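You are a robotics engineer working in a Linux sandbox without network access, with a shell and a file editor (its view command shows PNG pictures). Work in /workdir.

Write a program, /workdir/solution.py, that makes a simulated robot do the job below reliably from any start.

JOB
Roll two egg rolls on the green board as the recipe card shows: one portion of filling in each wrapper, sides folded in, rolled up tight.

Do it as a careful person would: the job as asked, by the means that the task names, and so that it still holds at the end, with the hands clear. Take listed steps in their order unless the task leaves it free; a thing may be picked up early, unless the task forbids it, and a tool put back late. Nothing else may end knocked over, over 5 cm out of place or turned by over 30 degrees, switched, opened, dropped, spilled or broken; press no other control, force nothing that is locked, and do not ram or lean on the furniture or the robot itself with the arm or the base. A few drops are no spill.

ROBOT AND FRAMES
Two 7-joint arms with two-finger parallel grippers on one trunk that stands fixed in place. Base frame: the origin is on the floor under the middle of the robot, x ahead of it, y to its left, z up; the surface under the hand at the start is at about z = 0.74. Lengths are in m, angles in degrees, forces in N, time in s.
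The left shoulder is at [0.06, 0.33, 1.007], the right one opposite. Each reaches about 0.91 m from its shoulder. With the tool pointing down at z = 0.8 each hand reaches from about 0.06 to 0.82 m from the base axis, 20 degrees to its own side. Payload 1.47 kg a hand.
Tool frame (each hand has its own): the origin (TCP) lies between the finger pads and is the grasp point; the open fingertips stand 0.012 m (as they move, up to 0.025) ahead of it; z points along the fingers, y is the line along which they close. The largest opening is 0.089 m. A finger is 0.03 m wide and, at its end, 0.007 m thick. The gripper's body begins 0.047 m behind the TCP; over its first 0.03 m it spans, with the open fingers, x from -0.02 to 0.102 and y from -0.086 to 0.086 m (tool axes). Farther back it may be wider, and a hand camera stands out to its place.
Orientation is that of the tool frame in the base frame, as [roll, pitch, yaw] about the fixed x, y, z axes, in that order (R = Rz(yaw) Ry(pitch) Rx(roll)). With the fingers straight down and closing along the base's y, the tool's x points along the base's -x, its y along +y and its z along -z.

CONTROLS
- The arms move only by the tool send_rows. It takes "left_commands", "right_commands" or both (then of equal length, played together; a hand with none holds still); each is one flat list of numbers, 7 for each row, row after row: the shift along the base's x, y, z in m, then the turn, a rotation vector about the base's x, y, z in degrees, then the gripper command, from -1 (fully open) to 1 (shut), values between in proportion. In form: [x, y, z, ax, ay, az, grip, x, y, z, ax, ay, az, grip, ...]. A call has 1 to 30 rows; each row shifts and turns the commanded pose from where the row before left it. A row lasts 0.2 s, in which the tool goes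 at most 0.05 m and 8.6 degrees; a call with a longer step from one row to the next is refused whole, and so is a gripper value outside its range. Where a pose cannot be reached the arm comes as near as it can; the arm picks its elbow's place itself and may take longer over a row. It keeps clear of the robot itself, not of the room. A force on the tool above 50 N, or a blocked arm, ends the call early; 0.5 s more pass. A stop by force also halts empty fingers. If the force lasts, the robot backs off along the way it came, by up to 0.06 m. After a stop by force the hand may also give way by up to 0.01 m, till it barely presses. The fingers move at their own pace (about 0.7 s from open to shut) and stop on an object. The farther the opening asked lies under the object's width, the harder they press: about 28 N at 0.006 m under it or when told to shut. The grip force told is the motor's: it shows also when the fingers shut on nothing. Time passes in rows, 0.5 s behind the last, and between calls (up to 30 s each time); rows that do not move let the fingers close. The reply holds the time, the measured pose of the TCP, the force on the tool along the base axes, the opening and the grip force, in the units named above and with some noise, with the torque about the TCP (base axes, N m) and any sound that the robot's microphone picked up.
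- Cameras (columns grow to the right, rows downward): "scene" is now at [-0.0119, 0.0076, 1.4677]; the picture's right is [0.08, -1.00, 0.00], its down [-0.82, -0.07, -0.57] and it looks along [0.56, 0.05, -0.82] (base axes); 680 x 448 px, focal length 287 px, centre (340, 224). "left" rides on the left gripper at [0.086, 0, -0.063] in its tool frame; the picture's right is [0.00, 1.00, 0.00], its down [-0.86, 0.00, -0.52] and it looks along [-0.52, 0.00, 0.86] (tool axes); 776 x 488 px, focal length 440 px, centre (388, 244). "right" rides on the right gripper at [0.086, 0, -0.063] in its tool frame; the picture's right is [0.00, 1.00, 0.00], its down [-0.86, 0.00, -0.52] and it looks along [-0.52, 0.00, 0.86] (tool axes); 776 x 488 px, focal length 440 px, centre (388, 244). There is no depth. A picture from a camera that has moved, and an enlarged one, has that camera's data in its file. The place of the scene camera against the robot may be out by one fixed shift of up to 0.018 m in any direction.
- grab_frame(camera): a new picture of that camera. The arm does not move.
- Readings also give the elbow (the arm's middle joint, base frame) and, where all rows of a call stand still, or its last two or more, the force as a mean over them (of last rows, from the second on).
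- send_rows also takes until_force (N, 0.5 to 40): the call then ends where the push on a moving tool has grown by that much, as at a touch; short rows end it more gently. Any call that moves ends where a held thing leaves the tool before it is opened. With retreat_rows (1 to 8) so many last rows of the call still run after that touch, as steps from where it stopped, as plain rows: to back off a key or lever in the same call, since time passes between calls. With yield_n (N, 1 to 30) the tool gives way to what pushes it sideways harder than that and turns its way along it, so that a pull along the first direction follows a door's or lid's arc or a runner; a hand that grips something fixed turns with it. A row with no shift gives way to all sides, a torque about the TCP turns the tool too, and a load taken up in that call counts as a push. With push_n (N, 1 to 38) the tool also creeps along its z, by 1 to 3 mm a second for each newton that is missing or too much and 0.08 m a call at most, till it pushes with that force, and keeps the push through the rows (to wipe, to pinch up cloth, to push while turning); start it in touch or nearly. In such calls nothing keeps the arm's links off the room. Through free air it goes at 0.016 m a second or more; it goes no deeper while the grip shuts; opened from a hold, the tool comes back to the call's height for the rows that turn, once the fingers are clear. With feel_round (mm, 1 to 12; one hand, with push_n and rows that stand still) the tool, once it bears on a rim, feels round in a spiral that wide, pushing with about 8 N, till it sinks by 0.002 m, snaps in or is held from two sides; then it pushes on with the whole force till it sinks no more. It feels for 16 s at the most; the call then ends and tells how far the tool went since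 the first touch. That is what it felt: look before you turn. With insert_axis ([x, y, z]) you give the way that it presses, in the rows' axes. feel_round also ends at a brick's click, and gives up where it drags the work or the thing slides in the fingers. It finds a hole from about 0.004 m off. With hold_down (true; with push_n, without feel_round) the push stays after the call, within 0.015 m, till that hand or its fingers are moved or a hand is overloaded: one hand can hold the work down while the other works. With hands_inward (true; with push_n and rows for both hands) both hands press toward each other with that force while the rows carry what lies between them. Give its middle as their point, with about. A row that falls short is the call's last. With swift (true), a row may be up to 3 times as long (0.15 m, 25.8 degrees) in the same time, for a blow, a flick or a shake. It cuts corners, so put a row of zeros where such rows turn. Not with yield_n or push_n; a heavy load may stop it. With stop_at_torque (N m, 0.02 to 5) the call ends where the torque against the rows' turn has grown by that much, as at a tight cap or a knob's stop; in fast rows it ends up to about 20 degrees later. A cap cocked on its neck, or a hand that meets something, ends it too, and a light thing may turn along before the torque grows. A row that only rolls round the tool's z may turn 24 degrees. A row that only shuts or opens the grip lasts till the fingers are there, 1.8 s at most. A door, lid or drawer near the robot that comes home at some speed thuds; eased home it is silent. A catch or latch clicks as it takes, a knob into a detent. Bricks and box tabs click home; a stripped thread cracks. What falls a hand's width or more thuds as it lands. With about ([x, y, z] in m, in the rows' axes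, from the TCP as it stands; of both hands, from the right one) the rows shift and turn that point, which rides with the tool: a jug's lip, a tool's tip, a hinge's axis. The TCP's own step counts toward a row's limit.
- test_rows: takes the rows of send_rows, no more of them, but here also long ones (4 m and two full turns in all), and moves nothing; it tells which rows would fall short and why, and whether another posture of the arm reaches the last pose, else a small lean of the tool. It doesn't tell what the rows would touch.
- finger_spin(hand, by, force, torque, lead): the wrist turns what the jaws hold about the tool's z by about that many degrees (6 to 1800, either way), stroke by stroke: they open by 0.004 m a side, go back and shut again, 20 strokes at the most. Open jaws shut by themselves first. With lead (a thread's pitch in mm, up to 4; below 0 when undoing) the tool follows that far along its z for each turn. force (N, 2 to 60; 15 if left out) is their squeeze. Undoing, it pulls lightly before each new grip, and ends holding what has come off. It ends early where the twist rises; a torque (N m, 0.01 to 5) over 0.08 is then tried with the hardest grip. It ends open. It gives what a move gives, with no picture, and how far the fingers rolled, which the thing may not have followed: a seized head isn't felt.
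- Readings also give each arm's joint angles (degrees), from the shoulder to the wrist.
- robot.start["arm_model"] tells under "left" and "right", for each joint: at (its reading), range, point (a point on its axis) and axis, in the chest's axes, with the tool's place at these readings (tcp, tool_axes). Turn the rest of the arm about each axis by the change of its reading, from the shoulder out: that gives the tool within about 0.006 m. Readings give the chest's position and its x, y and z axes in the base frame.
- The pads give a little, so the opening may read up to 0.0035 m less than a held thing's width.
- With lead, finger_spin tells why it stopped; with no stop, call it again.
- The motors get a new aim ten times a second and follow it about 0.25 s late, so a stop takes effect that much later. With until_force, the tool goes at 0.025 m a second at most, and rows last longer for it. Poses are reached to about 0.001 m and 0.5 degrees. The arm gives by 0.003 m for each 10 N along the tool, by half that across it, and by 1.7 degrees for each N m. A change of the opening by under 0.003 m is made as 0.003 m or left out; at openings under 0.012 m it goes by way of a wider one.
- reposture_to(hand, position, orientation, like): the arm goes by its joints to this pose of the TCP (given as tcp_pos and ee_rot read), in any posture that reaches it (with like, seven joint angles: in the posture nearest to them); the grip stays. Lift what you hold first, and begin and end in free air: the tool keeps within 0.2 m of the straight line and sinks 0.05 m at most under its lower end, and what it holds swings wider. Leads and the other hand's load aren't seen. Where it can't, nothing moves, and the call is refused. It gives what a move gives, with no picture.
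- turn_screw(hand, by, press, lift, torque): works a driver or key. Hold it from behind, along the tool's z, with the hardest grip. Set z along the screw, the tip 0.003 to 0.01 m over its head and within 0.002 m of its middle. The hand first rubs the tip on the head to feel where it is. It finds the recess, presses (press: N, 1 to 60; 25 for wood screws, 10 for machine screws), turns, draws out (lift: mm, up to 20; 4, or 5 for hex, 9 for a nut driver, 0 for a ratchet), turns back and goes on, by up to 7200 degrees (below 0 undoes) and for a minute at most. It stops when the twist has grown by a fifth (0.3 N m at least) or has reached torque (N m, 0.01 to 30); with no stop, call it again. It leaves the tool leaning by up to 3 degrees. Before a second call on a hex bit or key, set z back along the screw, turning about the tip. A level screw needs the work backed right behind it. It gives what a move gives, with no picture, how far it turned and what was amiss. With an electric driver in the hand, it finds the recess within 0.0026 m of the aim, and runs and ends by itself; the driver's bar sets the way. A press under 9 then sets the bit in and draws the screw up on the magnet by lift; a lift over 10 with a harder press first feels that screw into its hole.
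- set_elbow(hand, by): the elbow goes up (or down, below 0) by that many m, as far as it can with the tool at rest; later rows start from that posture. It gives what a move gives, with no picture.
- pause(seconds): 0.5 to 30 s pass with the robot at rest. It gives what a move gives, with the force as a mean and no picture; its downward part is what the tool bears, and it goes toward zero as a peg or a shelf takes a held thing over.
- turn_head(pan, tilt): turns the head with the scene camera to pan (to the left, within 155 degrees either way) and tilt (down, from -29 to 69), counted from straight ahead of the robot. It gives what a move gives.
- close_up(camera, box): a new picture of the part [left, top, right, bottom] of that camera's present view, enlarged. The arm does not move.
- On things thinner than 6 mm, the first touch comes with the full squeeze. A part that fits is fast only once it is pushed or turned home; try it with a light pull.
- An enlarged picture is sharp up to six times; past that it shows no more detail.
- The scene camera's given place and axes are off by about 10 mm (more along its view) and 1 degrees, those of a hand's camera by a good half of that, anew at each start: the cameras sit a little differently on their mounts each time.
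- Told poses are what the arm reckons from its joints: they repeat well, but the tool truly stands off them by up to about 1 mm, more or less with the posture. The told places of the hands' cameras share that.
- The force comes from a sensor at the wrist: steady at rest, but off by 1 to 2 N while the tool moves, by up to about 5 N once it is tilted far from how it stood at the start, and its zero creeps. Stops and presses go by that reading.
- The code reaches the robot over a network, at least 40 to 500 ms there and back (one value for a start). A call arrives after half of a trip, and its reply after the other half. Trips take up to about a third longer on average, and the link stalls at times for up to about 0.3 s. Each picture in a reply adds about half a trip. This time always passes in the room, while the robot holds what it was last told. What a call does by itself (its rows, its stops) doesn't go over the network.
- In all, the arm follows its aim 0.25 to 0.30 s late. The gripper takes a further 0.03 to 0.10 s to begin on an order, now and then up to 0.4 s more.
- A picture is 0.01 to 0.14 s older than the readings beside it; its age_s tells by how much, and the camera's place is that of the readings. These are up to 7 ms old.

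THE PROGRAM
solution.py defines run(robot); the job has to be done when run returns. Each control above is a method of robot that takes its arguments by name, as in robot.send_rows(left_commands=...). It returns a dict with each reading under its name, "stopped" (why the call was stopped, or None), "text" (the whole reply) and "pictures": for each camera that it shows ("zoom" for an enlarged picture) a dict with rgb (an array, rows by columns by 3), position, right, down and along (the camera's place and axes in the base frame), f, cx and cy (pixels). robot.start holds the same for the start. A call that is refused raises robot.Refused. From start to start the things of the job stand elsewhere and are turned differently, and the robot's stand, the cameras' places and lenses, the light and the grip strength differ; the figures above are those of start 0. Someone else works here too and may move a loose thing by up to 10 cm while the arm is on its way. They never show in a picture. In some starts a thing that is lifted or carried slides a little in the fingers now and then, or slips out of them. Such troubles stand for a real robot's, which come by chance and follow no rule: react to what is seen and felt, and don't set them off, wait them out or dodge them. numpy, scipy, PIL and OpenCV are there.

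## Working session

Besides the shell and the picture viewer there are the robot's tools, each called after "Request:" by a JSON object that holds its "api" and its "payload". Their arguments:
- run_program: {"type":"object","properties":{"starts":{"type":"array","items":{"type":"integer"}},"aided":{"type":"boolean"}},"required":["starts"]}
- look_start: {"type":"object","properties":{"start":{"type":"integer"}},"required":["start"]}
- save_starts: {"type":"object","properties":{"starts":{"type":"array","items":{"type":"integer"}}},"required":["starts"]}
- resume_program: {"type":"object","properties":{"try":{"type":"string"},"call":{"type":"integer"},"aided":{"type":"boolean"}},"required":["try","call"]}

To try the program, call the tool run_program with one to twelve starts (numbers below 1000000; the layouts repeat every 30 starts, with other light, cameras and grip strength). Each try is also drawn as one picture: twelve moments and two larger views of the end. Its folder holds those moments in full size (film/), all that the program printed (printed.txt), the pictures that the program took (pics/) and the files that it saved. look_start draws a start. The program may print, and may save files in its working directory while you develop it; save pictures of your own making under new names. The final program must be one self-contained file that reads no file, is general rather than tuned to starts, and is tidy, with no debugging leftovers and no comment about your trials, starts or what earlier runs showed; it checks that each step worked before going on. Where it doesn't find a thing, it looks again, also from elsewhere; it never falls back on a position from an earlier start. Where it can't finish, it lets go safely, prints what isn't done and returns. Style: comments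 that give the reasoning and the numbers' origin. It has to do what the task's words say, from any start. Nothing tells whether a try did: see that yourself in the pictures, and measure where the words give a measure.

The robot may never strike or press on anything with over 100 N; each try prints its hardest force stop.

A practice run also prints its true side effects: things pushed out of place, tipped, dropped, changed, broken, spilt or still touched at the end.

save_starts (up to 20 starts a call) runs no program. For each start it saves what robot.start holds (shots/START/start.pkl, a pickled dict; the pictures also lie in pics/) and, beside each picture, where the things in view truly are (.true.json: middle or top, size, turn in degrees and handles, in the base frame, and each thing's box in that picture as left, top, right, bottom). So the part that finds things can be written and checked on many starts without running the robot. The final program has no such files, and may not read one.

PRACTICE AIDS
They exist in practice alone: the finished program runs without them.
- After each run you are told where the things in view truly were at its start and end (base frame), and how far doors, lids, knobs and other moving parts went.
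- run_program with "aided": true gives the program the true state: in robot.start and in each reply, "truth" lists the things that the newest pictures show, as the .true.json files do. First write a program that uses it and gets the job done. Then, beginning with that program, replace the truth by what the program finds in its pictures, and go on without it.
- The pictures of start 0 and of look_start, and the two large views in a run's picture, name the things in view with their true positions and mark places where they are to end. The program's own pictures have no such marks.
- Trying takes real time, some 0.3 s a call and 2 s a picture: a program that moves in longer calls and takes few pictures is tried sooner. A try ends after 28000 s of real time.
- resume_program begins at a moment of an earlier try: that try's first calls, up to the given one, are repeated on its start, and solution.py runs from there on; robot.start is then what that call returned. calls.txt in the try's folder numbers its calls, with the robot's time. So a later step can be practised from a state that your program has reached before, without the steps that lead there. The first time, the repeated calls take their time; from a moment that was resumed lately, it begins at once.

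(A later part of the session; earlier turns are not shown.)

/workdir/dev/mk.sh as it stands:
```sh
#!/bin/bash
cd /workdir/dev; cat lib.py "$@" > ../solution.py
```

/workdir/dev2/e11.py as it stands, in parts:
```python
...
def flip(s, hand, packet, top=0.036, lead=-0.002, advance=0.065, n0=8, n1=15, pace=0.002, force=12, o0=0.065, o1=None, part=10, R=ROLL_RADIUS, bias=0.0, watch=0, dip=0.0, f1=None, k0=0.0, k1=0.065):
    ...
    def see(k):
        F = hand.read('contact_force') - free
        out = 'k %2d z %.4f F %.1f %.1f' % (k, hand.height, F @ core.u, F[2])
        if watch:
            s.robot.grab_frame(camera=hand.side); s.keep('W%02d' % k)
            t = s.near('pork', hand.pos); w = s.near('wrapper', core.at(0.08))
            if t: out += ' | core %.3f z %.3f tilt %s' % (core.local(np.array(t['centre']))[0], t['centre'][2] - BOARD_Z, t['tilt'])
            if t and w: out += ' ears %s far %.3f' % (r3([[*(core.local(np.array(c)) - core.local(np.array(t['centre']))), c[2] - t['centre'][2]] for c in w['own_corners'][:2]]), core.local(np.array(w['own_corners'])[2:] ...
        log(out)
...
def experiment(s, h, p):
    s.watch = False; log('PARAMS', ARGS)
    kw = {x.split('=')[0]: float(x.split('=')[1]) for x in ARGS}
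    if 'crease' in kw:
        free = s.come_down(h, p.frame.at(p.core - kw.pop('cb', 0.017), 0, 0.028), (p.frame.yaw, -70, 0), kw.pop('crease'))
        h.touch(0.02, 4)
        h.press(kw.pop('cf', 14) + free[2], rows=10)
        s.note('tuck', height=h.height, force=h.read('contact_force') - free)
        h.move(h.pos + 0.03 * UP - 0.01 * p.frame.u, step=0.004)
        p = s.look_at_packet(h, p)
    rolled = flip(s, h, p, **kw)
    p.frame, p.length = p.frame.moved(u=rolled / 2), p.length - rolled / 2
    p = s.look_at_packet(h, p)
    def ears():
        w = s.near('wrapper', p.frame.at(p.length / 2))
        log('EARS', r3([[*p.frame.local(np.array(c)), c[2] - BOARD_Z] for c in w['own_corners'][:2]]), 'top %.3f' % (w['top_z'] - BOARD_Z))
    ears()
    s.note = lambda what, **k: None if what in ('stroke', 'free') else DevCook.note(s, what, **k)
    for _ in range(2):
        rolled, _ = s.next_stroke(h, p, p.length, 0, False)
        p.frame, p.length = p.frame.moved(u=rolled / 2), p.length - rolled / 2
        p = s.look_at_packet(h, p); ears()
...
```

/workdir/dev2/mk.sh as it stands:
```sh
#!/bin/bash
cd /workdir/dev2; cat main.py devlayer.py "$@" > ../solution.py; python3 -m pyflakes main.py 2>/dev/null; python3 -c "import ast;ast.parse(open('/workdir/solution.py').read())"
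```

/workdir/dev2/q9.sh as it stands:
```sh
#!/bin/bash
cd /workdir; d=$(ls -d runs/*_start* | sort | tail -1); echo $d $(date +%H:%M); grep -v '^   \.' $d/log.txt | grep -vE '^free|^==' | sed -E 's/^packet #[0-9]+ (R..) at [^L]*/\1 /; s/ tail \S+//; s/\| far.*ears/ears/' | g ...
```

Request:
{"api": "resume_program", "payload": {"try": "106_start272", "call": 223, "aided": true}}

```text
start 272: the program ran to its end; ended at 484 s after 38 calls; force stops 0; side effects: none; picture: runs/115_start272/film.png
truly, at the start (base frame, m): square wrapper middle [0.566, 0.341, 0.753], its own corners [[0.456, 0.447, 0.753], [0.46, 0.232, 0.753], [0.675, 0.236, 0.753], [0.671, 0.451, 0.753]], 100% lying open; square wrapper middle [0.571, 0.091, 0.753], its own corners [[0.461, 0.197, 0.753], [0.465, -0.018, 0.753], [0.68, -0.014, 0.753], [0.676, 0.201, 0.753]], 100% lying open; pork filling portion middle [0.496, -0.155, 0.756], turned -91.0 degrees; pork filling portion middle [0.566, -0.156, 0.756], turned -91.0 degrees; green rolling board middle [0.568, 0.216, 0.746], turned -89.0 degrees; mini egg roll middle [0.49, -0.566, 0.757], turned 0.0 degrees; rack leg middle [0.48, -0.7, 0.783], turned -90.0 degrees; mini egg roll middle [0.49, -0.514, 0.757], turned 0.0 degrees; mini egg roll middle [0.49, -0.462, 0.757], turned 0.0 degrees; rack leg middle [0.48, -0.74, 0.783], turned -90.0 degrees; mini egg roll middle [0.49, -0.41, 0.757], turned 0.0 degrees; small baking sheet middle [0.55, -0.488, 0.745], turned -90.0 degrees; mini egg roll middle [0.61, -0.566, 0.757], turned 0.0 degrees; mini egg roll middle [0.61, -0.514, 0.757], turned 0.0 degrees; leg block middle [0.48, -0.76, 0.75], turned -90.0 degrees; mini egg roll middle [0.61, -0.462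, 0.757], turned 0.0 degrees
truly, at the end (base frame, m): square wrapper middle [0.615, 0.336, 0.771], its own corners [[0.611, 0.381, 0.779], [0.658, 0.292, 0.768], [0.631, 0.343, 0.755], [0.616, 0.36, 0.756]], 13% lying open; square wrapper middle [0.658, 0.037, 0.77], its own corners [[0.68, 0.06, 0.762], [0.674, 0.0, 0.766], [0.663, 0.043, 0.753], [0.662, 0.049, 0.753]], 14% lying open; green rolling board middle [0.568, 0.216, 0.746], turned -89.0 degrees; recipe card middle [0.86, 0.279, 0.873], turned -95.0 degrees; mini egg roll middle [0.49, -0.514, 0.757], turned 0.0 degrees; mini egg roll middle [0.49, -0.566, 0.757], turned 0.0 degrees; mini egg roll middle [0.49, -0.462, 0.757], turned 0.0 degrees; mini egg roll middle [0.49, -0.41, 0.757], turned 0.0 degrees; small baking sheet middle [0.55, -0.488, 0.745], turned -90.0 degrees; mini egg roll middle [0.61, -0.514, 0.757], turned 0.0 degrees; mini egg roll middle [0.61, -0.566, 0.757], turned 0.0 degrees; mini egg roll middle [0.61, -0.462, 0.757], turned 0.0 degrees; mini egg roll middle [0.61, -0.41, 0.757], turned 0.0 degrees
```

```bash
cd /workdir/dev2; ./q9.sh; python3 r.py 106 272 L03 e11.py force=16
```

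```text
runs/115_start272 13:41
PARAMS ['o0=0.054']
k  0 z 0.0244 F -3.8 14.0
k 10 z 0.0260 F -1.4 13.4
k 20 z 0.0240 F -2.2 14.8
k 30 z 0.0135 F -3.3 13.0
k 33 z 0.0137 F -4.5 12.6
R02 L 0.155 W 0.124 | far [0.157, -0.005] top 0.038 open 0.39
EARS [[0.058, 0.043, 0.007], [0.052, -0.055, 0.014]] top 0.038
R03 L 0.096 W 0.124 | far [0.095, -0.001] top 0.038 open 0.24
EARS [[0.007, 0.041, 0.014], [0.009, -0.06, 0.023]] top 0.038
R04 L 0.052 W 0.125 | far [0.039, 0.009] top 0.042 open 0.13
EARS [[0.042, 0.041, 0.027], [0.041, -0.06, 0.016]] top 0.042
try 106_start272 call 223
```

Request:
{"api": "resume_program", "payload": {"try": "106_start272", "call": 223, "aided": true}}

```text
start 272: the program ran to its end; ended at 486 s after 40 calls; force stops 0; side effects: none; picture: runs/116_start272/film.png
truly, at the start (base frame, m): square wrapper middle [0.566, 0.341, 0.753], its own corners [[0.456, 0.447, 0.753], [0.46, 0.232, 0.753], [0.675, 0.236, 0.753], [0.671, 0.451, 0.753]], 100% lying open; square wrapper middle [0.571, 0.091, 0.753], its own corners [[0.461, 0.197, 0.753], [0.465, -0.018, 0.753], [0.68, -0.014, 0.753], [0.676, 0.201, 0.753]], 100% lying open; pork filling portion middle [0.496, -0.155, 0.756], turned -91.0 degrees; pork filling portion middle [0.566, -0.156, 0.756], turned -91.0 degrees; green rolling board middle [0.568, 0.216, 0.746], turned -89.0 degrees; mini egg roll middle [0.49, -0.566, 0.757], turned 0.0 degrees; rack leg middle [0.48, -0.7, 0.783], turned -90.0 degrees; mini egg roll middle [0.49, -0.514, 0.757], turned 0.0 degrees; mini egg roll middle [0.49, -0.462, 0.757], turned 0.0 degrees; rack leg middle [0.48, -0.74, 0.783], turned -90.0 degrees; mini egg roll middle [0.49, -0.41, 0.757], turned 0.0 degrees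; small baking sheet middle [0.55, -0.488, 0.745], turned -90.0 degrees; mini egg roll middle [0.61, -0.566, 0.757], turned 0.0 degrees; mini egg roll middle [0.61, -0.514, 0.757], turned 0.0 degrees; leg block middle [0.48, -0.76, 0.75], turned -90.0 degrees; mini egg roll middle [0.61, -0.462, 0.757], turned 0.0 degrees
truly, at the end (base frame, m): square wrapper middle [0.615, 0.329, 0.77], its own corners [[0.615, 0.368, 0.779], [0.664, 0.279, 0.761], [0.628, 0.342, 0.755], [0.624, 0.344, 0.755]], 13% lying open; square wrapper middle [0.658, 0.037, 0.77], its own corners [[0.68, 0.06, 0.762], [0.674, 0.0, 0.766], [0.663, 0.043, 0.753], [0.662, 0.049, 0.753]], 14% lying open; green rolling board middle [0.568, 0.216, 0.746], turned -89.0 degrees; recipe card middle [0.86, 0.279, 0.873], turned -95.0 degrees; mini egg roll middle [0.49, -0.514, 0.757], turned 0.0 degrees; mini egg roll middle [0.49, -0.566, 0.757], turned 0.0 degrees; mini egg roll middle [0.49, -0.462, 0.757], turned 0.0 degrees; mini egg roll middle [0.49, -0.41, 0.757], turned 0.0 degrees; small baking sheet middle [0.55, -0.488, 0.745], turned -90.0 degrees; mini egg roll middle [0.61, -0.514, 0.757], turned 0.0 degrees; mini egg roll middle [0.61, -0.566, 0.757], turned 0.0 degrees; mini egg roll middle [0.61, -0.462, 0.757], turned 0.0 degrees; mini egg roll middle [0.61, -0.41, 0.757], turned 0.0 degrees
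```

```bash
cd /workdir/dev2; ./q9.sh; python3 r.py 106 272 L03 e11.py bias=0.003
```

```text
runs/116_start272 13:47
PARAMS ['force=16']
k  0 z 0.0243 F -4.6 16.2
k 10 z 0.0252 F -0.1 15.6
k 20 z 0.0235 F -4.1 18.1
k 30 z 0.0164 F 0.3 1.4
k 33 z 0.0144 F -4.6 18.7
R02 L 0.155 W 0.124 | far [0.157, 0.007] top 0.036 open 0.4
EARS [[0.059, 0.046, 0.009], [0.048, -0.061, 0.001]] top 0.036
R03 L 0.100 W 0.128 | far [0.1, 0.013] top 0.037 open 0.26
EARS [[0.006, 0.044, 0.01], [0.003, -0.061, 0.026]] top 0.037
R04 L 0.051 W 0.131 | far [0.04, 0.011] top 0.039 open 0.13
EARS [[0.042, 0.038, 0.027], [0.044, -0.063, 0.009]] top 0.039
try 106_start272 call 223
```

Request:
{"api": "resume_program", "payload": {"try": "106_start272", "call": 223, "aided": true}}

```text
start 272: the program ran to its end; ended at 485 s after 38 calls; force stops 0; side effects: none; picture: runs/117_start272/film.png
truly, at the start (base frame, m): square wrapper middle [0.566, 0.341, 0.753], its own corners [[0.456, 0.447, 0.753], [0.46, 0.232, 0.753], [0.675, 0.236, 0.753], [0.671, 0.451, 0.753]], 100% lying open; square wrapper middle [0.571, 0.091, 0.753], its own corners [[0.461, 0.197, 0.753], [0.465, -0.018, 0.753], [0.68, -0.014, 0.753], [0.676, 0.201, 0.753]], 100% lying open; pork filling portion middle [0.496, -0.155, 0.756], turned -91.0 degrees; pork filling portion middle [0.566, -0.156, 0.756], turned -91.0 degrees; green rolling board middle [0.568, 0.216, 0.746], turned -89.0 degrees; mini egg roll middle [0.49, -0.566, 0.757], turned 0.0 degrees; rack leg middle [0.48, -0.7, 0.783], turned -90.0 degrees; mini egg roll middle [0.49, -0.514, 0.757], turned 0.0 degrees; mini egg roll middle [0.49, -0.462, 0.757], turned 0.0 degrees; rack leg middle [0.48, -0.74, 0.783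], turned -90.0 degrees; mini egg roll middle [0.49, -0.41, 0.757], turned 0.0 degrees; small baking sheet middle [0.55, -0.488, 0.745], turned -90.0 degrees; mini egg roll middle [0.61, -0.566, 0.757], turned 0.0 degrees; mini egg roll middle [0.61, -0.514, 0.757], turned 0.0 degrees; leg block middle [0.48, -0.76, 0.75], turned -90.0 degrees; mini egg roll middle [0.61, -0.462, 0.757], turned 0.0 degrees
truly, at the end (base frame, m): square wrapper middle [0.618, 0.336, 0.771], its own corners [[0.616, 0.383, 0.775], [0.661, 0.294, 0.768], [0.631, 0.343, 0.755], [0.628, 0.345, 0.755]], 13% lying open; square wrapper middle [0.658, 0.037, 0.77], its own corners [[0.68, 0.06, 0.762], [0.674, 0.0, 0.766], [0.663, 0.043, 0.753], [0.662, 0.049, 0.753]], 14% lying open; green rolling board middle [0.568, 0.216, 0.746], turned -89.0 degrees; recipe card middle [0.86, 0.279, 0.873], turned -95.0 degrees; mini egg roll middle [0.49, -0.514, 0.757], turned 0.0 degrees; mini egg roll middle [0.49, -0.566, 0.757], turned 0.0 degrees; mini egg roll middle [0.49, -0.462, 0.757], turned 0.0 degrees; mini egg roll middle [0.49, -0.41, 0.757], turned 0.0 degrees; small baking sheet middle [0.55, -0.488, 0.745], turned -90.0 degrees; mini egg roll middle [0.61, -0.514, 0.757], turned 0.0 degrees; mini egg roll middle [0.61, -0.566, 0.757], turned 0.0 degrees; mini egg roll middle [0.61, -0.462, 0.757], turned 0.0 degrees; mini egg roll middle [0.61, -0.41, 0.757], turned 0.0 degrees
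```

```bash
cd /workdir/dev2; ./q9.sh
```

```text
runs/117_start272 13:53
PARAMS ['bias=0.003']
k  0 z 0.0246 F -2.4 10.5
k 10 z 0.0250 F 0.0 9.5
k 20 z 0.0222 F -0.4 9.2
k 30 z 0.0146 F -2.9 14.0
k 33 z 0.0155 F -3.7 15.9
R02 L 0.156 W 0.122 | far [0.157, -0.003] top 0.037 open 0.39
EARS [[0.056, 0.045, 0.009], [0.052, -0.054, 0.014]] top 0.037
R03 L 0.094 W 0.120 | far [0.095, -0.0] top 0.036 open 0.24
EARS [[0.007, 0.043, 0.017], [0.008, -0.055, 0.022]] top 0.036
R04 L 0.053 W 0.122 | far [0.038, 0.002] top 0.041 open 0.13
EARS [[0.045, 0.043, 0.023], [0.042, -0.057, 0.016]] top 0.041
```

```bash
cd /workdir/dev2; python3 r.py 106 272 L03 e11.py bias=0.002 o0=0.062 o1=0.048 k0=0.025
```

```text
try 106_start272 call 223
```

Request:
{"api": "resume_program", "payload": {"try": "106_start272", "call": 223, "aided": true}}

```text
start 272: the program ran to its end; ended at 483 s after 37 calls; force stops 0; side effects: none; picture: runs/118_start272/film.png
truly, at the start (base frame, m): square wrapper middle [0.566, 0.341, 0.753], its own corners [[0.456, 0.447, 0.753], [0.46, 0.232, 0.753], [0.675, 0.236, 0.753], [0.671, 0.451, 0.753]], 100% lying open; square wrapper middle [0.571, 0.091, 0.753], its own corners [[0.461, 0.197, 0.753], [0.465, -0.018, 0.753], [0.68, -0.014, 0.753], [0.676, 0.201, 0.753]], 100% lying open; pork filling portion middle [0.496, -0.155, 0.756], turned -91.0 degrees; pork filling portion middle [0.566, -0.156, 0.756], turned -91.0 degrees; green rolling board middle [0.568, 0.216, 0.746], turned -89.0 degrees; mini egg roll middle [0.49, -0.566, 0.757], turned 0.0 degrees; rack leg middle [0.48, -0.7, 0.783], turned -90.0 degrees; mini egg roll middle [0.49, -0.514, 0.757], turned 0.0 degrees; mini egg roll middle [0.49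, -0.462, 0.757], turned 0.0 degrees; rack leg middle [0.48, -0.74, 0.783], turned -90.0 degrees; mini egg roll middle [0.49, -0.41, 0.757], turned 0.0 degrees; small baking sheet middle [0.55, -0.488, 0.745], turned -90.0 degrees; mini egg roll middle [0.61, -0.566, 0.757], turned 0.0 degrees; mini egg roll middle [0.61, -0.514, 0.757], turned 0.0 degrees; leg block middle [0.48, -0.76, 0.75], turned -90.0 degrees; mini egg roll middle [0.61, -0.462, 0.757], turned 0.0 degrees
truly, at the end (base frame, m): square wrapper middle [0.616, 0.338, 0.771], its own corners [[0.612, 0.379, 0.779], [0.662, 0.297, 0.767], [0.626, 0.346, 0.755], [0.625, 0.348, 0.755]], 13% lying open; square wrapper middle [0.658, 0.037, 0.77], its own corners [[0.68, 0.06, 0.762], [0.674, 0.0, 0.766], [0.663, 0.043, 0.753], [0.662, 0.049, 0.753]], 14% lying open; green rolling board middle [0.568, 0.216, 0.746], turned -89.0 degrees; recipe card middle [0.86, 0.279, 0.873], turned -95.0 degrees; mini egg roll middle [0.49, -0.514, 0.757], turned 0.0 degrees; mini egg roll middle [0.49, -0.566, 0.757], turned 0.0 degrees; mini egg roll middle [0.49, -0.462, 0.757], turned 0.0 degrees; mini egg roll middle [0.49, -0.41, 0.757], turned 0.0 degrees; small baking sheet middle [0.55, -0.488, 0.745], turned -90.0 degrees; mini egg roll middle [0.61, -0.514, 0.757], turned 0.0 degrees; mini egg roll middle [0.61, -0.566, 0.757], turned 0.0 degrees; mini egg roll middle [0.61, -0.462, 0.757], turned 0.0 degrees; mini egg roll middle [0.61, -0.41, 0.757], turned 0.0 degrees
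```

```bash
cd /workdir/dev2; ./q9.sh; python3 r.py 106 249 L03 e11.py bias=0.002 o0=0.062 o1=0.048 k0=0.025
```

```text
runs/118_start272 13:59
PARAMS ['bias=0.002', 'o0=0.062', 'o1=0.048', 'k0=0.025']
k  0 z 0.0247 F -2.8 11.3
k 10 z 0.0259 F -1.6 10.9
k 20 z 0.0233 F 0.6 10.4
k 30 z 0.0144 F -1.8 12.0
k 33 z 0.0137 F -5.3 13.3
R02 L 0.154 W 0.120 | far [0.156, 0.004] top 0.037 open 0.39
EARS [[0.054, 0.044, 0.012], [0.052, -0.051, 0.015]] top 0.037
R03 L 0.094 W 0.120 | far [0.095, 0.003] top 0.036 open 0.24
EARS [[0.007, 0.037, 0.014], [0.013, -0.057, 0.021]] top 0.036
R04 L 0.052 W 0.124 | far [0.037, 0.003] top 0.041 open 0.13
EARS [[0.041, 0.038, 0.027], [0.042, -0.058, 0.015]] top 0.041
try 106_start249 call 217
```

Request:
{"api": "resume_program", "payload": {"try": "106_start249", "call": 217, "aided": true}}

```text
start 249: the program ran to its end; ended at 520 s after 38 calls; force stops 0; side effects: none; picture: runs/119_start249/film.png
truly, at the start (base frame, m): square wrapper middle [0.516, 0.345, 0.753], its own corners [[0.425, 0.467, 0.753], [0.394, 0.255, 0.753], [0.607, 0.223, 0.753], [0.638, 0.436, 0.753]], 100% lying open; square wrapper middle [0.48, 0.098, 0.753], its own corners [[0.389, 0.22, 0.753], [0.358, 0.007, 0.753], [0.57, -0.024, 0.753], [0.602, 0.189, 0.753]], 100% lying open; pork filling portion middle [0.513, -0.214, 0.756], turned -110.0 degrees; pork filling portion middle [0.579, -0.238, 0.756], turned -110.0 degrees; rack leg middle [0.43, -0.75, 0.783], turned -90.0 degrees; green rolling board middle [0.498, 0.222, 0.746], turned -98.0 degrees; rack leg middle [0.43, -0.79, 0.783], turned -90.0 degrees; mini egg roll middle [0.44, -0.616, 0.757], turned 0.0 degrees; mini egg roll middle [0.44, -0.564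, 0.757], turned 0.0 degrees; mini egg roll middle [0.56, -0.616, 0.757], turned 0.0 degrees; mini egg roll middle [0.56, -0.564, 0.757], turned 0.0 degrees; mini egg roll middle [0.44, -0.512, 0.757], turned 0.0 degrees; small baking sheet middle [0.5, -0.538, 0.745], turned -90.0 degrees; leg block middle [0.43, -0.81, 0.75], turned -90.0 degrees; mini egg roll middle [0.56, -0.512, 0.757], turned 0.0 degrees; mini egg roll middle [0.44, -0.46, 0.757], turned 0.0 degrees
truly, at the end (base frame, m): square wrapper middle [0.547, 0.241, 0.764], its own corners [[0.509, 0.272, 0.758], [0.571, 0.173, 0.753], [0.613, 0.267, 0.755], [0.611, 0.27, 0.755]], 29% lying open; square wrapper middle [0.552, 0.042, 0.77], its own corners [[0.571, 0.063, 0.781], [0.563, -0.001, 0.775], [0.575, 0.032, 0.756], [0.575, 0.054, 0.758]], 13% lying open; pork filling portion middle [0.541, 0.235, 0.768], turned -57.0 degrees; pork filling portion middle [0.554, 0.045, 0.774], turned -100.0 degrees; green rolling board middle [0.498, 0.222, 0.746], turned -98.0 degrees; recipe card middle [0.828, 0.166, 0.873], turned -83.0 degrees
```

```bash
cd /workdir/dev2; ./q9.sh
```

```text
runs/119_start249 14:20
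PARAMS ['bias=0.002', 'o0=0.062', 'o1=0.048', 'k0=0.025']
k  0 z 0.0254 F -2.3 12.4
k 10 z 0.0255 F -0.2 10.9
k 20 z 0.0232 F 0.4 0.5
k 30 z 0.0163 F -3.5 13.2
k 33 z 0.0154 F -5.2 15.0
R02 L 0.166 W 0.130 pink [0.039, 0.053] n814 | core [0.037, 0.007] skew 9 tilt 154
EARS [[0.059, 0.055, 0.007], [0.045, -0.068, 0.001]] top 0.033
R03 L 0.124 W 0.126 pink [0.007, 0.038] n466 | core [0.037, 0.003] skew 11 tilt 13
EARS [[0.025, 0.047, 0.005], [0.049, -0.065, 0.001]] top 0.042
abort #33 done=4 sliding=True
R04 L 0.115 W 0.126 | core [0.037, 0.002] skew 17 tilt 22
EARS [[0.016, 0.046, 0.006], [0.049, -0.066, 0.001]] top 0.040
```

```bash
cd /workdir/dev2; sed -i 's/    for _ in range(2):/    for _ in range(0 if "watch" in kw else 2):/' e11.py; sed -i "s/out = 'k %2d z %.4f F %.1f %.1f' % (k, hand.height, F @ core.u, F\[2\])/T = hand.read('torque') - s.free[1]; out = 'k %2d z %.4f F %.1f %.1f %.1f side %.3f' % (k, hand.height, F @ core.u, F @ core.v, F[2], T @ core.u \/ max(F[2], 1))/; s/' | core %.3f z %.3f tilt %s' % (core.local(np.array(t\['centre'\]))\[0\], t\['centre'\]\[2\] - BOARD_Z, t\['tilt'\])/' | core %.3f z %.3f tilt %s sk %.0f' % (core.local(np.array(t['centre']))[0], t['centre'][2] - BOARD_Z, t['tilt'], nearest_turn(t['yaw'] + 90 - core.yaw, 0, 180))/; s/out += ' ears %s far/out += ' e %s far/" e11.py; python3 r.py 106 249 L03 e11.py watch=1 part=3; grep -A12 'packet #217' ../runs/106_start249/log.txt | cut -c1-200 | grep -v '^packet'
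```

```text
try 106_start249 call 217
   .218 t=450.6 r n=7 - p=[0.3715, 0.1946, 0.8368] F=[-0.6, 0.0, -0.9] w=0.0889 g=0.1  
   .219 t=451.9 r n=3 - p=[0.3714, 0.1944, 0.8367] F=[-0.8, 0.1, -1.2] w=0.0889 g=0.1  
free #219 right q [75.0, 35.0, 1.0, 119.0, -117.0, 70.0, 157.0] E [0.11, -0.12, 1.22]
   .220 t=453.9 r n=6 - p=[0.3635, 0.1927, 0.8056] F=[-0.7, -0.2, -1.1] w=0.0647 g=0.1  
   .221 t=456.2 r n=8 U p=[0.364, 0.192, 0.7952] F=[-1.2, -0.4, 0.5] w=0.0647 g=0.1 stopped in row 8 (right hand): the force on the tool changed 
   .222 t=457.4 r n=2 P p=[0.3648, 0.193, 0.7945] F=[-3.1, -3.6, 10.7] w=0.0653 g=0.8  
stroke #222 tcp -0.018 z 0.0251 F -3.4 -2.8 11.9 contact -0.011 (0.008) side -0.010
   .223 t=460.2 r n=10 P p=[0.4021, 0.2068, 0.7959] F=[-2.1, -1.1, 10.5] w=0.0647 g=0.6  
stroke #223 tcp 0.021 z 0.0258 F -1.6 -0.7 11.7 contact 0.012 (-0.010) side -0.018
   .224 t=463.0 r n=10 P p=[0.4406, 0.2199, 0.7904] F=[-0.4, 1.3, 5.4] w=0.0647 g=0.1  
stroke #224 tcp 0.062 z 0.0195 F 0.8 1.0 6.6 contact 0.033 (-0.029) side -0.026
   .225 t=465.7 r n=10 P p=[0.4765, 0.2343, 0.788] F=[-2.2, -0.2, 11.7] w=0.0647 g=0.0  
```

Request:
{"api": "resume_program", "payload": {"try": "106_start249", "call": 217, "aided": true}}

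```text
start 249: the program ran to its end; ended at 484 s after 33 calls; force stops 0; side effects: none; picture: runs/120_start249/film.png
truly, at the start (base frame, m): square wrapper middle [0.516, 0.345, 0.753], its own corners [[0.425, 0.467, 0.753], [0.394, 0.255, 0.753], [0.607, 0.223, 0.753], [0.638, 0.436, 0.753]], 100% lying open; square wrapper middle [0.48, 0.098, 0.753], its own corners [[0.389, 0.22, 0.753], [0.358, 0.007, 0.753], [0.57, -0.024, 0.753], [0.602, 0.189, 0.753]], 100% lying open; pork filling portion middle [0.513, -0.214, 0.756], turned -110.0 degrees; pork filling portion middle [0.579, -0.238, 0.756], turned -110.0 degrees; rack leg middle [0.43, -0.75, 0.783], turned -90.0 degrees; green rolling board middle [0.498, 0.222, 0.746], turned -98.0 degrees; rack leg middle [0.43, -0.79, 0.783], turned -90.0 degrees; mini egg roll middle [0.44, -0.616, 0.757], turned 0.0 degrees; mini egg roll middle [0.44, -0.564, 0.757], turned 0.0 degrees; mini egg roll middle [0.56, -0.616, 0.757], turned 0.0 degrees; mini egg roll middle [0.56, -0.564, 0.757], turned 0.0 degrees; mini egg roll middle [0.44, -0.512, 0.757], turned 0.0 degrees; small baking sheet middle [0.5, -0.538, 0.745], turned -90.0 degrees; leg block middle [0.43, -0.81, 0.75], turned -90.0 degrees; mini egg roll middle [0.56, -0.512, 0.757], turned 0.0 degrees; mini egg roll middle [0.44, -0.46, 0.757], turned 0.0 degrees
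truly, at the end (base frame, m): square wrapper middle [0.476, 0.228, 0.759], its own corners [[0.446, 0.274, 0.765], [0.479, 0.171, 0.757], [0.564, 0.259, 0.755], [0.564, 0.259, 0.756]], 40% lying open; square wrapper middle [0.552, 0.042, 0.77], its own corners [[0.571, 0.063, 0.781], [0.563, -0.001, 0.775], [0.575, 0.032, 0.756], [0.575, 0.054, 0.758]], 13% lying open; pork filling portion middle [0.442, 0.218, 0.77], turned -68.0 degrees; green rolling board middle [0.498, 0.222, 0.746], turned -98.0 degrees; recipe card middle [0.828, 0.166, 0.873], turned -83.0 degrees
```

```bash
cd /workdir/dev2; ./q9.sh; grep -E '^free|^   \.' ../runs/120_start249/log.txt | cut -c1-140 | head -20
```

```text
runs/120_start249 14:23
PARAMS ['watch=1', 'part=3']
k  0 z 0.0252 F -3.6 -3.3 12.7 side -0.011 | core 0.000 z 0.013 tilt 3 sk -1 e [[-0.025, 0.026, 0.015], [-0.024, -0.026, 0.015]] far 0.186
k  3 z 0.0259 F 0.3 -1.8 11.2 side -0.005 | core 0.008 z 0.013 tilt 30 sk -1 e [[-0.016, 0.03, 0.022], [-0.014, -0.028, 0.025]] far 0.188
k  6 z 0.0260 F -4.1 -2.4 13.2 side -0.008 | core 0.012 z 0.014 tilt 42 sk -2 e [[-0.011, 0.032, 0.023], [-0.007, -0.026, 0.026]] far 0.188
k  9 z 0.0253 F -2.6 -1.3 12.6 side -0.009 | core 0.016 z 0.015 tilt 52 sk -1 e [[-0.001, 0.031, 0.024], [0.002, -0.024, 0.025]] far 0.188
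k 12 z 0.0240 F -1.0 0.1 10.7 side 0.006 | core 0.021 z 0.015 tilt 71 sk -2 e [[0.007, 0.03, 0.023], [0.013, -0.029, 0.023]] far 0.189
k 15 z 0.0237 F -1.8 -0.4 12.9 side 0.003 | core 0.028 z 0.016 tilt 96 sk -2 e [[0.013, 0.03, 0.02], [0.025, -0.024, 0.018]] far 0.189
k 18 z 0.0233 F -0.3 0.5 11.7 side 0.002
k 21 z 0.0211 F 1.1 1.1 8.7 side 0.007
k 24 z 0.0174 F -0.1 -0.4 10.7 side 0.013
k 27 z 0.0160 F -3.3 -0.8 12.7 side 0.005
k 30 z 0.0163 F -4.0 -0.1 13.9 side -0.003
k 33 z 0.0174 F -3.2 -0.4 14.7 side 0.003
R02 L 0.160 W 0.128 | core [0.033, 0.001] skew 3 tilt 148
EARS [[0.055, 0.053, 0.013], [0.053, -0.055, 0.005]] top 0.035
   .2 t=450.9 r n=7 - p=[0.372, 0.1949, 0.8367] F=[-0.8, 0.0, -0.8] w=0.0889 g=0.0  
   .3 t=452.3 r n=3 - p=[0.3721, 0.1949, 0.8369] F=[-0.8, 0.1, -0.9] w=0.0889 g=0.1  
free #3 right q [77.0, 35.0, -0.0, 119.0, -116.0, 69.0, 157.0] E [0.11, -0.12, 1.22]
   .4 t=454.2 r n=6 - p=[0.3643, 0.1912, 0.8055] F=[-0.9, 0.1, -1.2] w=0.0647 g=0.0  
   .5 t=456.5 r n=8 U p=[0.3642, 0.1914, 0.7953] F=[-1.1, -0.6, 0.6] w=0.0647 g=0.6 stopped in row 8 (right hand): the force on the tool cha
   .6 t=457.7 r n=2 P p=[0.3648, 0.1922, 0.7945] F=[-3.1, -4.2, 11.8] w=0.0655 g=2.2  
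   .8 t=459.3 r n=3 P p=[0.3786, 0.1964, 0.7954] F=[0.1, -1.5, 10.3] w=0.0647 g=0.1  
   .10 t=461.0 r n=3 P p=[0.3875, 0.2009, 0.7958] F=[-3.9, -3.5, 12.3] w=0.0655 g=2.1  
   .12 t=462.7 r n=3 P p=[0.3991, 0.2053, 0.7953] F=[-2.8, -2.0, 11.7] w=0.0647 g=0.5  
   .14 t=464.4 r n=3 P p=[0.4106, 0.2092, 0.7942] F=[-1.8, -0.1, 9.8] w=0.0647 g=0.3  
   .16 t=466.0 r n=3 P p=[0.4216, 0.2132, 0.7941] F=[-2.4, -0.9, 12.0] w=0.0653 g=1.3  
   .18 t=467.7 r n=3 P p=[0.434, 0.2174, 0.7938] F=[-1.2, 0.5, 10.8] w=0.0653 g=0.2  
   .20 t=469.3 r n=3 P p=[0.4445, 0.2215, 0.7918] F=[-0.1, 1.5, 7.8] w=0.0653 g=0.8  
   .22 t=471.0 r n=3 P p=[0.4562, 0.225, 0.7883] F=[-0.8, -0.3, 9.8] w=0.0647 g=0.2  
   .24 t=472.6 r n=3 P p=[0.4646, 0.2292, 0.7873] F=[-3.7, -1.7, 11.8] w=0.0647 g=0.5  
   .26 t=474.3 r n=3 P p=[0.4758, 0.2331, 0.7878] F=[-4.5, -1.3, 13.0] w=0.0647 g=0.1  
   .28 t=475.9 r n=3 P p=[0.4868, 0.2373, 0.7892] F=[-3.7, -1.3, 13.8] w=0.0647 g=0.1  
   .30 t=478.8 r n=9 - p=[0.4873, 0.2336, 0.7945] F=[-0.8, 0.0, -0.6] w=0.0647 g=0.0  
   .31 t=480.8 r n=6 - p=[0.4868, 0.2379, 0.806] F=[-0.7, 0.4, -0.3] w=0.0647 g=0.1  
   .32 t=483.4 r n=9 - p=[0.3954, 0.2028, 0.8947] F=[-0.3, 0.3, -0.5] w=0.0889 g=0.0  
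```

```bash
cd /workdir/dev2; python3 r.py 106 249 L03 e11.py watch=0 bias=0.002 o0=0.052
```

```text
try 106_start249 call 217
```

Request:
{"api": "resume_program", "payload": {"try": "106_start249", "call": 217, "aided": true}}

```text
start 249: the program ran to its end; ended at 475 s after 14 calls; force stops 0; side effects: none; picture: runs/121_start249/film.png
truly, at the start (base frame, m): square wrapper middle [0.516, 0.345, 0.753], its own corners [[0.425, 0.467, 0.753], [0.394, 0.255, 0.753], [0.607, 0.223, 0.753], [0.638, 0.436, 0.753]], 100% lying open; square wrapper middle [0.48, 0.098, 0.753], its own corners [[0.389, 0.22, 0.753], [0.358, 0.007, 0.753], [0.57, -0.024, 0.753], [0.602, 0.189, 0.753]], 100% lying open; pork filling portion middle [0.513, -0.214, 0.756], turned -110.0 degrees; pork filling portion middle [0.579, -0.238, 0.756], turned -110.0 degrees; rack leg middle [0.43, -0.75, 0.783], turned -90.0 degrees; green rolling board middle [0.498, 0.222, 0.746], turned -98.0 degrees; rack leg middle [0.43, -0.79, 0.783], turned -90.0 degrees; mini egg roll middle [0.44, -0.616, 0.757], turned 0.0 degrees; mini egg roll middle [0.44, -0.564, 0.757], turned 0.0 degrees; mini egg roll middle [0.56, -0.616, 0.757], turned 0.0 degrees; mini egg roll middle [0.56, -0.564, 0.757], turned 0.0 degrees; mini egg roll middle [0.44, -0.512, 0.757], turned 0.0 degrees; small baking sheet middle [0.5, -0.538, 0.745], turned -90.0 degrees; leg block middle [0.43, -0.81, 0.75], turned -90.0 degrees; mini egg roll middle [0.56, -0.512, 0.757], turned 0.0 degrees; mini egg roll middle [0.44, -0.46, 0.757], turned 0.0 degrees
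truly, at the end (base frame, m): square wrapper middle [0.474, 0.228, 0.759], its own corners [[0.444, 0.262, 0.758], [0.469, 0.179, 0.769], [0.565, 0.256, 0.755], [0.564, 0.256, 0.756]], 40% lying open; square wrapper middle [0.552, 0.042, 0.77], its own corners [[0.571, 0.063, 0.781], [0.563, -0.001, 0.775], [0.575, 0.032, 0.756], [0.575, 0.054, 0.758]], 13% lying open; pork filling portion middle [0.433, 0.219, 0.77], turned -75.0 degrees; green rolling board middle [0.498, 0.222, 0.746], turned -98.0 degrees; recipe card middle [0.828, 0.166, 0.873], turned -83.0 degrees
```

```bash
cd /workdir/dev2; ./q9.sh; python3 r.py 106 249 L03 e11.py watch=0 bias=0.002 force=16
```

```text
runs/121_start249 14:26
PARAMS ['watch=0', 'bias=0.002', 'o0=0.052']
k  0 z 0.0261 F -2.3 -2.5 10.9 side -0.018
k 10 z 0.0263 F -1.7 -2.0 12.3 side -0.011
k 20 z 0.0211 F 0.0 -0.2 11.1 side 0.019
k 30 z 0.0145 F -4.6 -1.6 13.4 side -0.007
k 33 z 0.0169 F -3.0 -1.8 14.5 side 0.000
R02 L 0.162 W 0.119 | core [0.027, 0.003] skew -4 tilt 165
EARS [[0.051, 0.04, 0.006], [0.048, -0.046, 0.017]] top 0.038
try 106_start249 call 217
```

Request:
{"api": "resume_program", "payload": {"try": "106_start249", "call": 217, "aided": true}}

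```text
start 249: the program ran to its end; ended at 475 s after 14 calls; force stops 0; side effects: none; picture: runs/122_start249/film.png
truly, at the start (base frame, m): square wrapper middle [0.516, 0.345, 0.753], its own corners [[0.425, 0.467, 0.753], [0.394, 0.255, 0.753], [0.607, 0.223, 0.753], [0.638, 0.436, 0.753]], 100% lying open; square wrapper middle [0.48, 0.098, 0.753], its own corners [[0.389, 0.22, 0.753], [0.358, 0.007, 0.753], [0.57, -0.024, 0.753], [0.602, 0.189, 0.753]], 100% lying open; pork filling portion middle [0.513, -0.214, 0.756], turned -110.0 degrees; pork filling portion middle [0.579, -0.238, 0.756], turned -110.0 degrees; rack leg middle [0.43, -0.75, 0.783], turned -90.0 degrees; green rolling board middle [0.498, 0.222, 0.746], turned -98.0 degrees; rack leg middle [0.43, -0.79, 0.783], turned -90.0 degrees; mini egg roll middle [0.44, -0.616, 0.757], turned 0.0 degrees; mini egg roll middle [0.44, -0.564, 0.757], turned 0.0 degrees; mini egg roll middle [0.56, -0.616, 0.757], turned 0.0 degrees; mini egg roll middle [0.56, -0.564, 0.757], turned 0.0 degrees; mini egg roll middle [0.44, -0.512, 0.757], turned 0.0 degrees; small baking sheet middle [0.5, -0.538, 0.745], turned -90.0 degrees; leg block middle [0.43, -0.81, 0.75], turned -90.0 degrees; mini egg roll middle [0.56, -0.512, 0.757], turned 0.0 degrees; mini egg roll middle [0.44, -0.46, 0.757], turned 0.0 degrees
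truly, at the end (base frame, m): square wrapper middle [0.485, 0.234, 0.759], its own corners [[0.46, 0.274, 0.761], [0.485, 0.181, 0.758], [0.572, 0.269, 0.755], [0.572, 0.269, 0.756]], 40% lying open; square wrapper middle [0.552, 0.042, 0.77], its own corners [[0.571, 0.063, 0.781], [0.563, -0.001, 0.775], [0.575, 0.032, 0.756], [0.575, 0.054, 0.758]], 13% lying open; pork filling portion middle [0.45, 0.221, 0.77], turned -71.0 degrees; green rolling board middle [0.498, 0.222, 0.746], turned -98.0 degrees; recipe card middle [0.828, 0.166, 0.873], turned -83.0 degrees
```

```bash
cd /workdir/dev2; ./q9.sh; python3 r.py 106 249 L03 e11.py watch=0 bias=0.002 o0=0.076
```

```text
runs/122_start249 14:28
PARAMS ['watch=0', 'bias=0.002', 'force=16']
k  0 z 0.0253 F -2.9 -3.7 15.0 side -0.010
k 10 z 0.0252 F -1.2 -0.7 15.0 side -0.016
k 20 z 0.0199 F 1.3 0.6 12.7 side 0.012
k 30 z 0.0146 F -6.4 -0.2 17.2 side -0.005
k 33 z 0.0145 F -7.0 0.3 18.0 side -0.004
R02 L 0.161 W 0.123 | core [0.032, 0.001] skew 0 tilt 155
EARS [[0.058, 0.048, 0.009], [0.052, -0.049, 0.006]] top 0.037
try 106_start249 call 217
```

Request:
{"api": "resume_program", "payload": {"try": "106_start249", "call": 217, "aided": true}}

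```text
start 249: the program ran to its end; ended at 475 s after 14 calls; force stops 0; side effects: none; picture: runs/123_start249/film.png
truly, at the start (base frame, m): square wrapper middle [0.516, 0.345, 0.753], its own corners [[0.425, 0.467, 0.753], [0.394, 0.255, 0.753], [0.607, 0.223, 0.753], [0.638, 0.436, 0.753]], 100% lying open; square wrapper middle [0.48, 0.098, 0.753], its own corners [[0.389, 0.22, 0.753], [0.358, 0.007, 0.753], [0.57, -0.024, 0.753], [0.602, 0.189, 0.753]], 100% lying open; pork filling portion middle [0.513, -0.214, 0.756], turned -110.0 degrees; pork filling portion middle [0.579, -0.238, 0.756], turned -110.0 degrees; rack leg middle [0.43, -0.75, 0.783], turned -90.0 degrees; green rolling board middle [0.498, 0.222, 0.746], turned -98.0 degrees; rack leg middle [0.43, -0.79, 0.783], turned -90.0 degrees; mini egg roll middle [0.44, -0.616, 0.757], turned 0.0 degrees; mini egg roll middle [0.44, -0.564, 0.757], turned 0.0 degrees; mini egg roll middle [0.56, -0.616, 0.757], turned 0.0 degrees; mini egg roll middle [0.56, -0.564, 0.757], turned 0.0 degrees; mini egg roll middle [0.44, -0.512, 0.757], turned 0.0 degrees; small baking sheet middle [0.5, -0.538, 0.745], turned -90.0 degrees; leg block middle [0.43, -0.81, 0.75], turned -90.0 degrees; mini egg roll middle [0.56, -0.512, 0.757], turned 0.0 degrees; mini egg roll middle [0.44, -0.46, 0.757], turned 0.0 degrees
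truly, at the end (base frame, m): square wrapper middle [0.472, 0.227, 0.758], its own corners [[0.444, 0.257, 0.758], [0.47, 0.172, 0.759], [0.563, 0.257, 0.755], [0.562, 0.258, 0.756]], 41% lying open; square wrapper middle [0.552, 0.042, 0.77], its own corners [[0.571, 0.063, 0.781], [0.563, -0.001, 0.775], [0.575, 0.032, 0.756], [0.575, 0.054, 0.758]], 13% lying open; pork filling portion middle [0.436, 0.213, 0.77], turned -73.0 degrees; green rolling board middle [0.498, 0.222, 0.746], turned -98.0 degrees; recipe card middle [0.828, 0.166, 0.873], turned -83.0 degrees
```

```bash
cd /workdir/dev2; ./q9.sh; python3 r.py 106 249 L03 e11.py watch=0 bias=0.002 n0=11 n1=10 o0=0.06
```

```text
runs/123_start249 14:29
PARAMS ['watch=0', 'bias=0.002', 'o0=0.076']
k  0 z 0.0249 F -2.7 -3.5 12.8 side -0.009
k 10 z 0.0250 F -2.0 -1.3 11.3 side -0.013
k 20 z 0.0214 F 1.4 0.8 5.9 side 0.016
k 30 z 0.0167 F -3.4 -1.7 12.5 side -0.002
k 33 z 0.0175 F -4.4 -1.1 15.1 side -0.001
R02 L 0.164 W 0.118 | core [0.033, -0.0] skew -2 tilt 173
EARS [[0.054, 0.039, 0.006], [0.052, -0.05, 0.007]] top 0.034
try 106_start249 call 217
```

Request:
{"api": "resume_program", "payload": {"try": "106_start249", "call": 217, "aided": true}}

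```text
start 249: the program ran to its end; ended at 475 s after 14 calls; force stops 0; side effects: none; picture: runs/124_start249/film.png
truly, at the start (base frame, m): square wrapper middle [0.516, 0.345, 0.753], its own corners [[0.425, 0.467, 0.753], [0.394, 0.255, 0.753], [0.607, 0.223, 0.753], [0.638, 0.436, 0.753]], 100% lying open; square wrapper middle [0.48, 0.098, 0.753], its own corners [[0.389, 0.22, 0.753], [0.358, 0.007, 0.753], [0.57, -0.024, 0.753], [0.602, 0.189, 0.753]], 100% lying open; pork filling portion middle [0.513, -0.214, 0.756], turned -110.0 degrees; pork filling portion middle [0.579, -0.238, 0.756], turned -110.0 degrees; rack leg middle [0.43, -0.75, 0.783], turned -90.0 degrees; green rolling board middle [0.498, 0.222, 0.746], turned -98.0 degrees; rack leg middle [0.43, -0.79, 0.783], turned -90.0 degrees; mini egg roll middle [0.44, -0.616, 0.757], turned 0.0 degrees; mini egg roll middle [0.44, -0.564, 0.757], turned 0.0 degrees; mini egg roll middle [0.56, -0.616, 0.757], turned 0.0 degrees; mini egg roll middle [0.56, -0.564, 0.757], turned 0.0 degrees; mini egg roll middle [0.44, -0.512, 0.757], turned 0.0 degrees; small baking sheet middle [0.5, -0.538, 0.745], turned -90.0 degrees; leg block middle [0.43, -0.81, 0.75], turned -90.0 degrees; mini egg roll middle [0.56, -0.512, 0.757], turned 0.0 degrees; mini egg roll middle [0.44, -0.46, 0.757], turned 0.0 degrees
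truly, at the end (base frame, m): square wrapper middle [0.473, 0.227, 0.759], its own corners [[0.447, 0.27, 0.758], [0.471, 0.156, 0.756], [0.563, 0.257, 0.755], [0.562, 0.257, 0.756]], 41% lying open; square wrapper middle [0.552, 0.042, 0.77], its own corners [[0.572, 0.064, 0.781], [0.564, -0.001, 0.775], [0.575, 0.032, 0.756], [0.575, 0.054, 0.758]], 13% lying open; pork filling portion middle [0.44, 0.217, 0.771], turned -76.0 degrees; green rolling board middle [0.499, 0.223, 0.746], turned -98.0 degrees; recipe card middle [0.828, 0.166, 0.873], turned -83.0 degrees
```

```bash
cd /workdir/dev2; ./q9.sh
```

```text
runs/124_start249 14:31
PARAMS ['watch=0', 'bias=0.002', 'n0=11', 'n1=10', 'o0=0.06']
k  0 z 0.0252 F -1.8 -1.9 11.0 side -0.007
k 10 z 0.0253 F 0.2 -0.4 11.0 side -0.001
k 20 z 0.0219 F -0.2 0.1 9.1 side 0.015
k 30 z 0.0217 F -4.0 -0.0 14.2 side -0.002
k 33 z 0.0241 F -2.0 0.0 13.9 side 0.010
R02 L 0.162 W 0.129 pink [0.04, 0.048] n534 | core [0.036, 0.002] skew -4 tilt 144
EARS [[0.059, 0.05, 0.006], [0.047, -0.066, 0.004]] top 0.036
```

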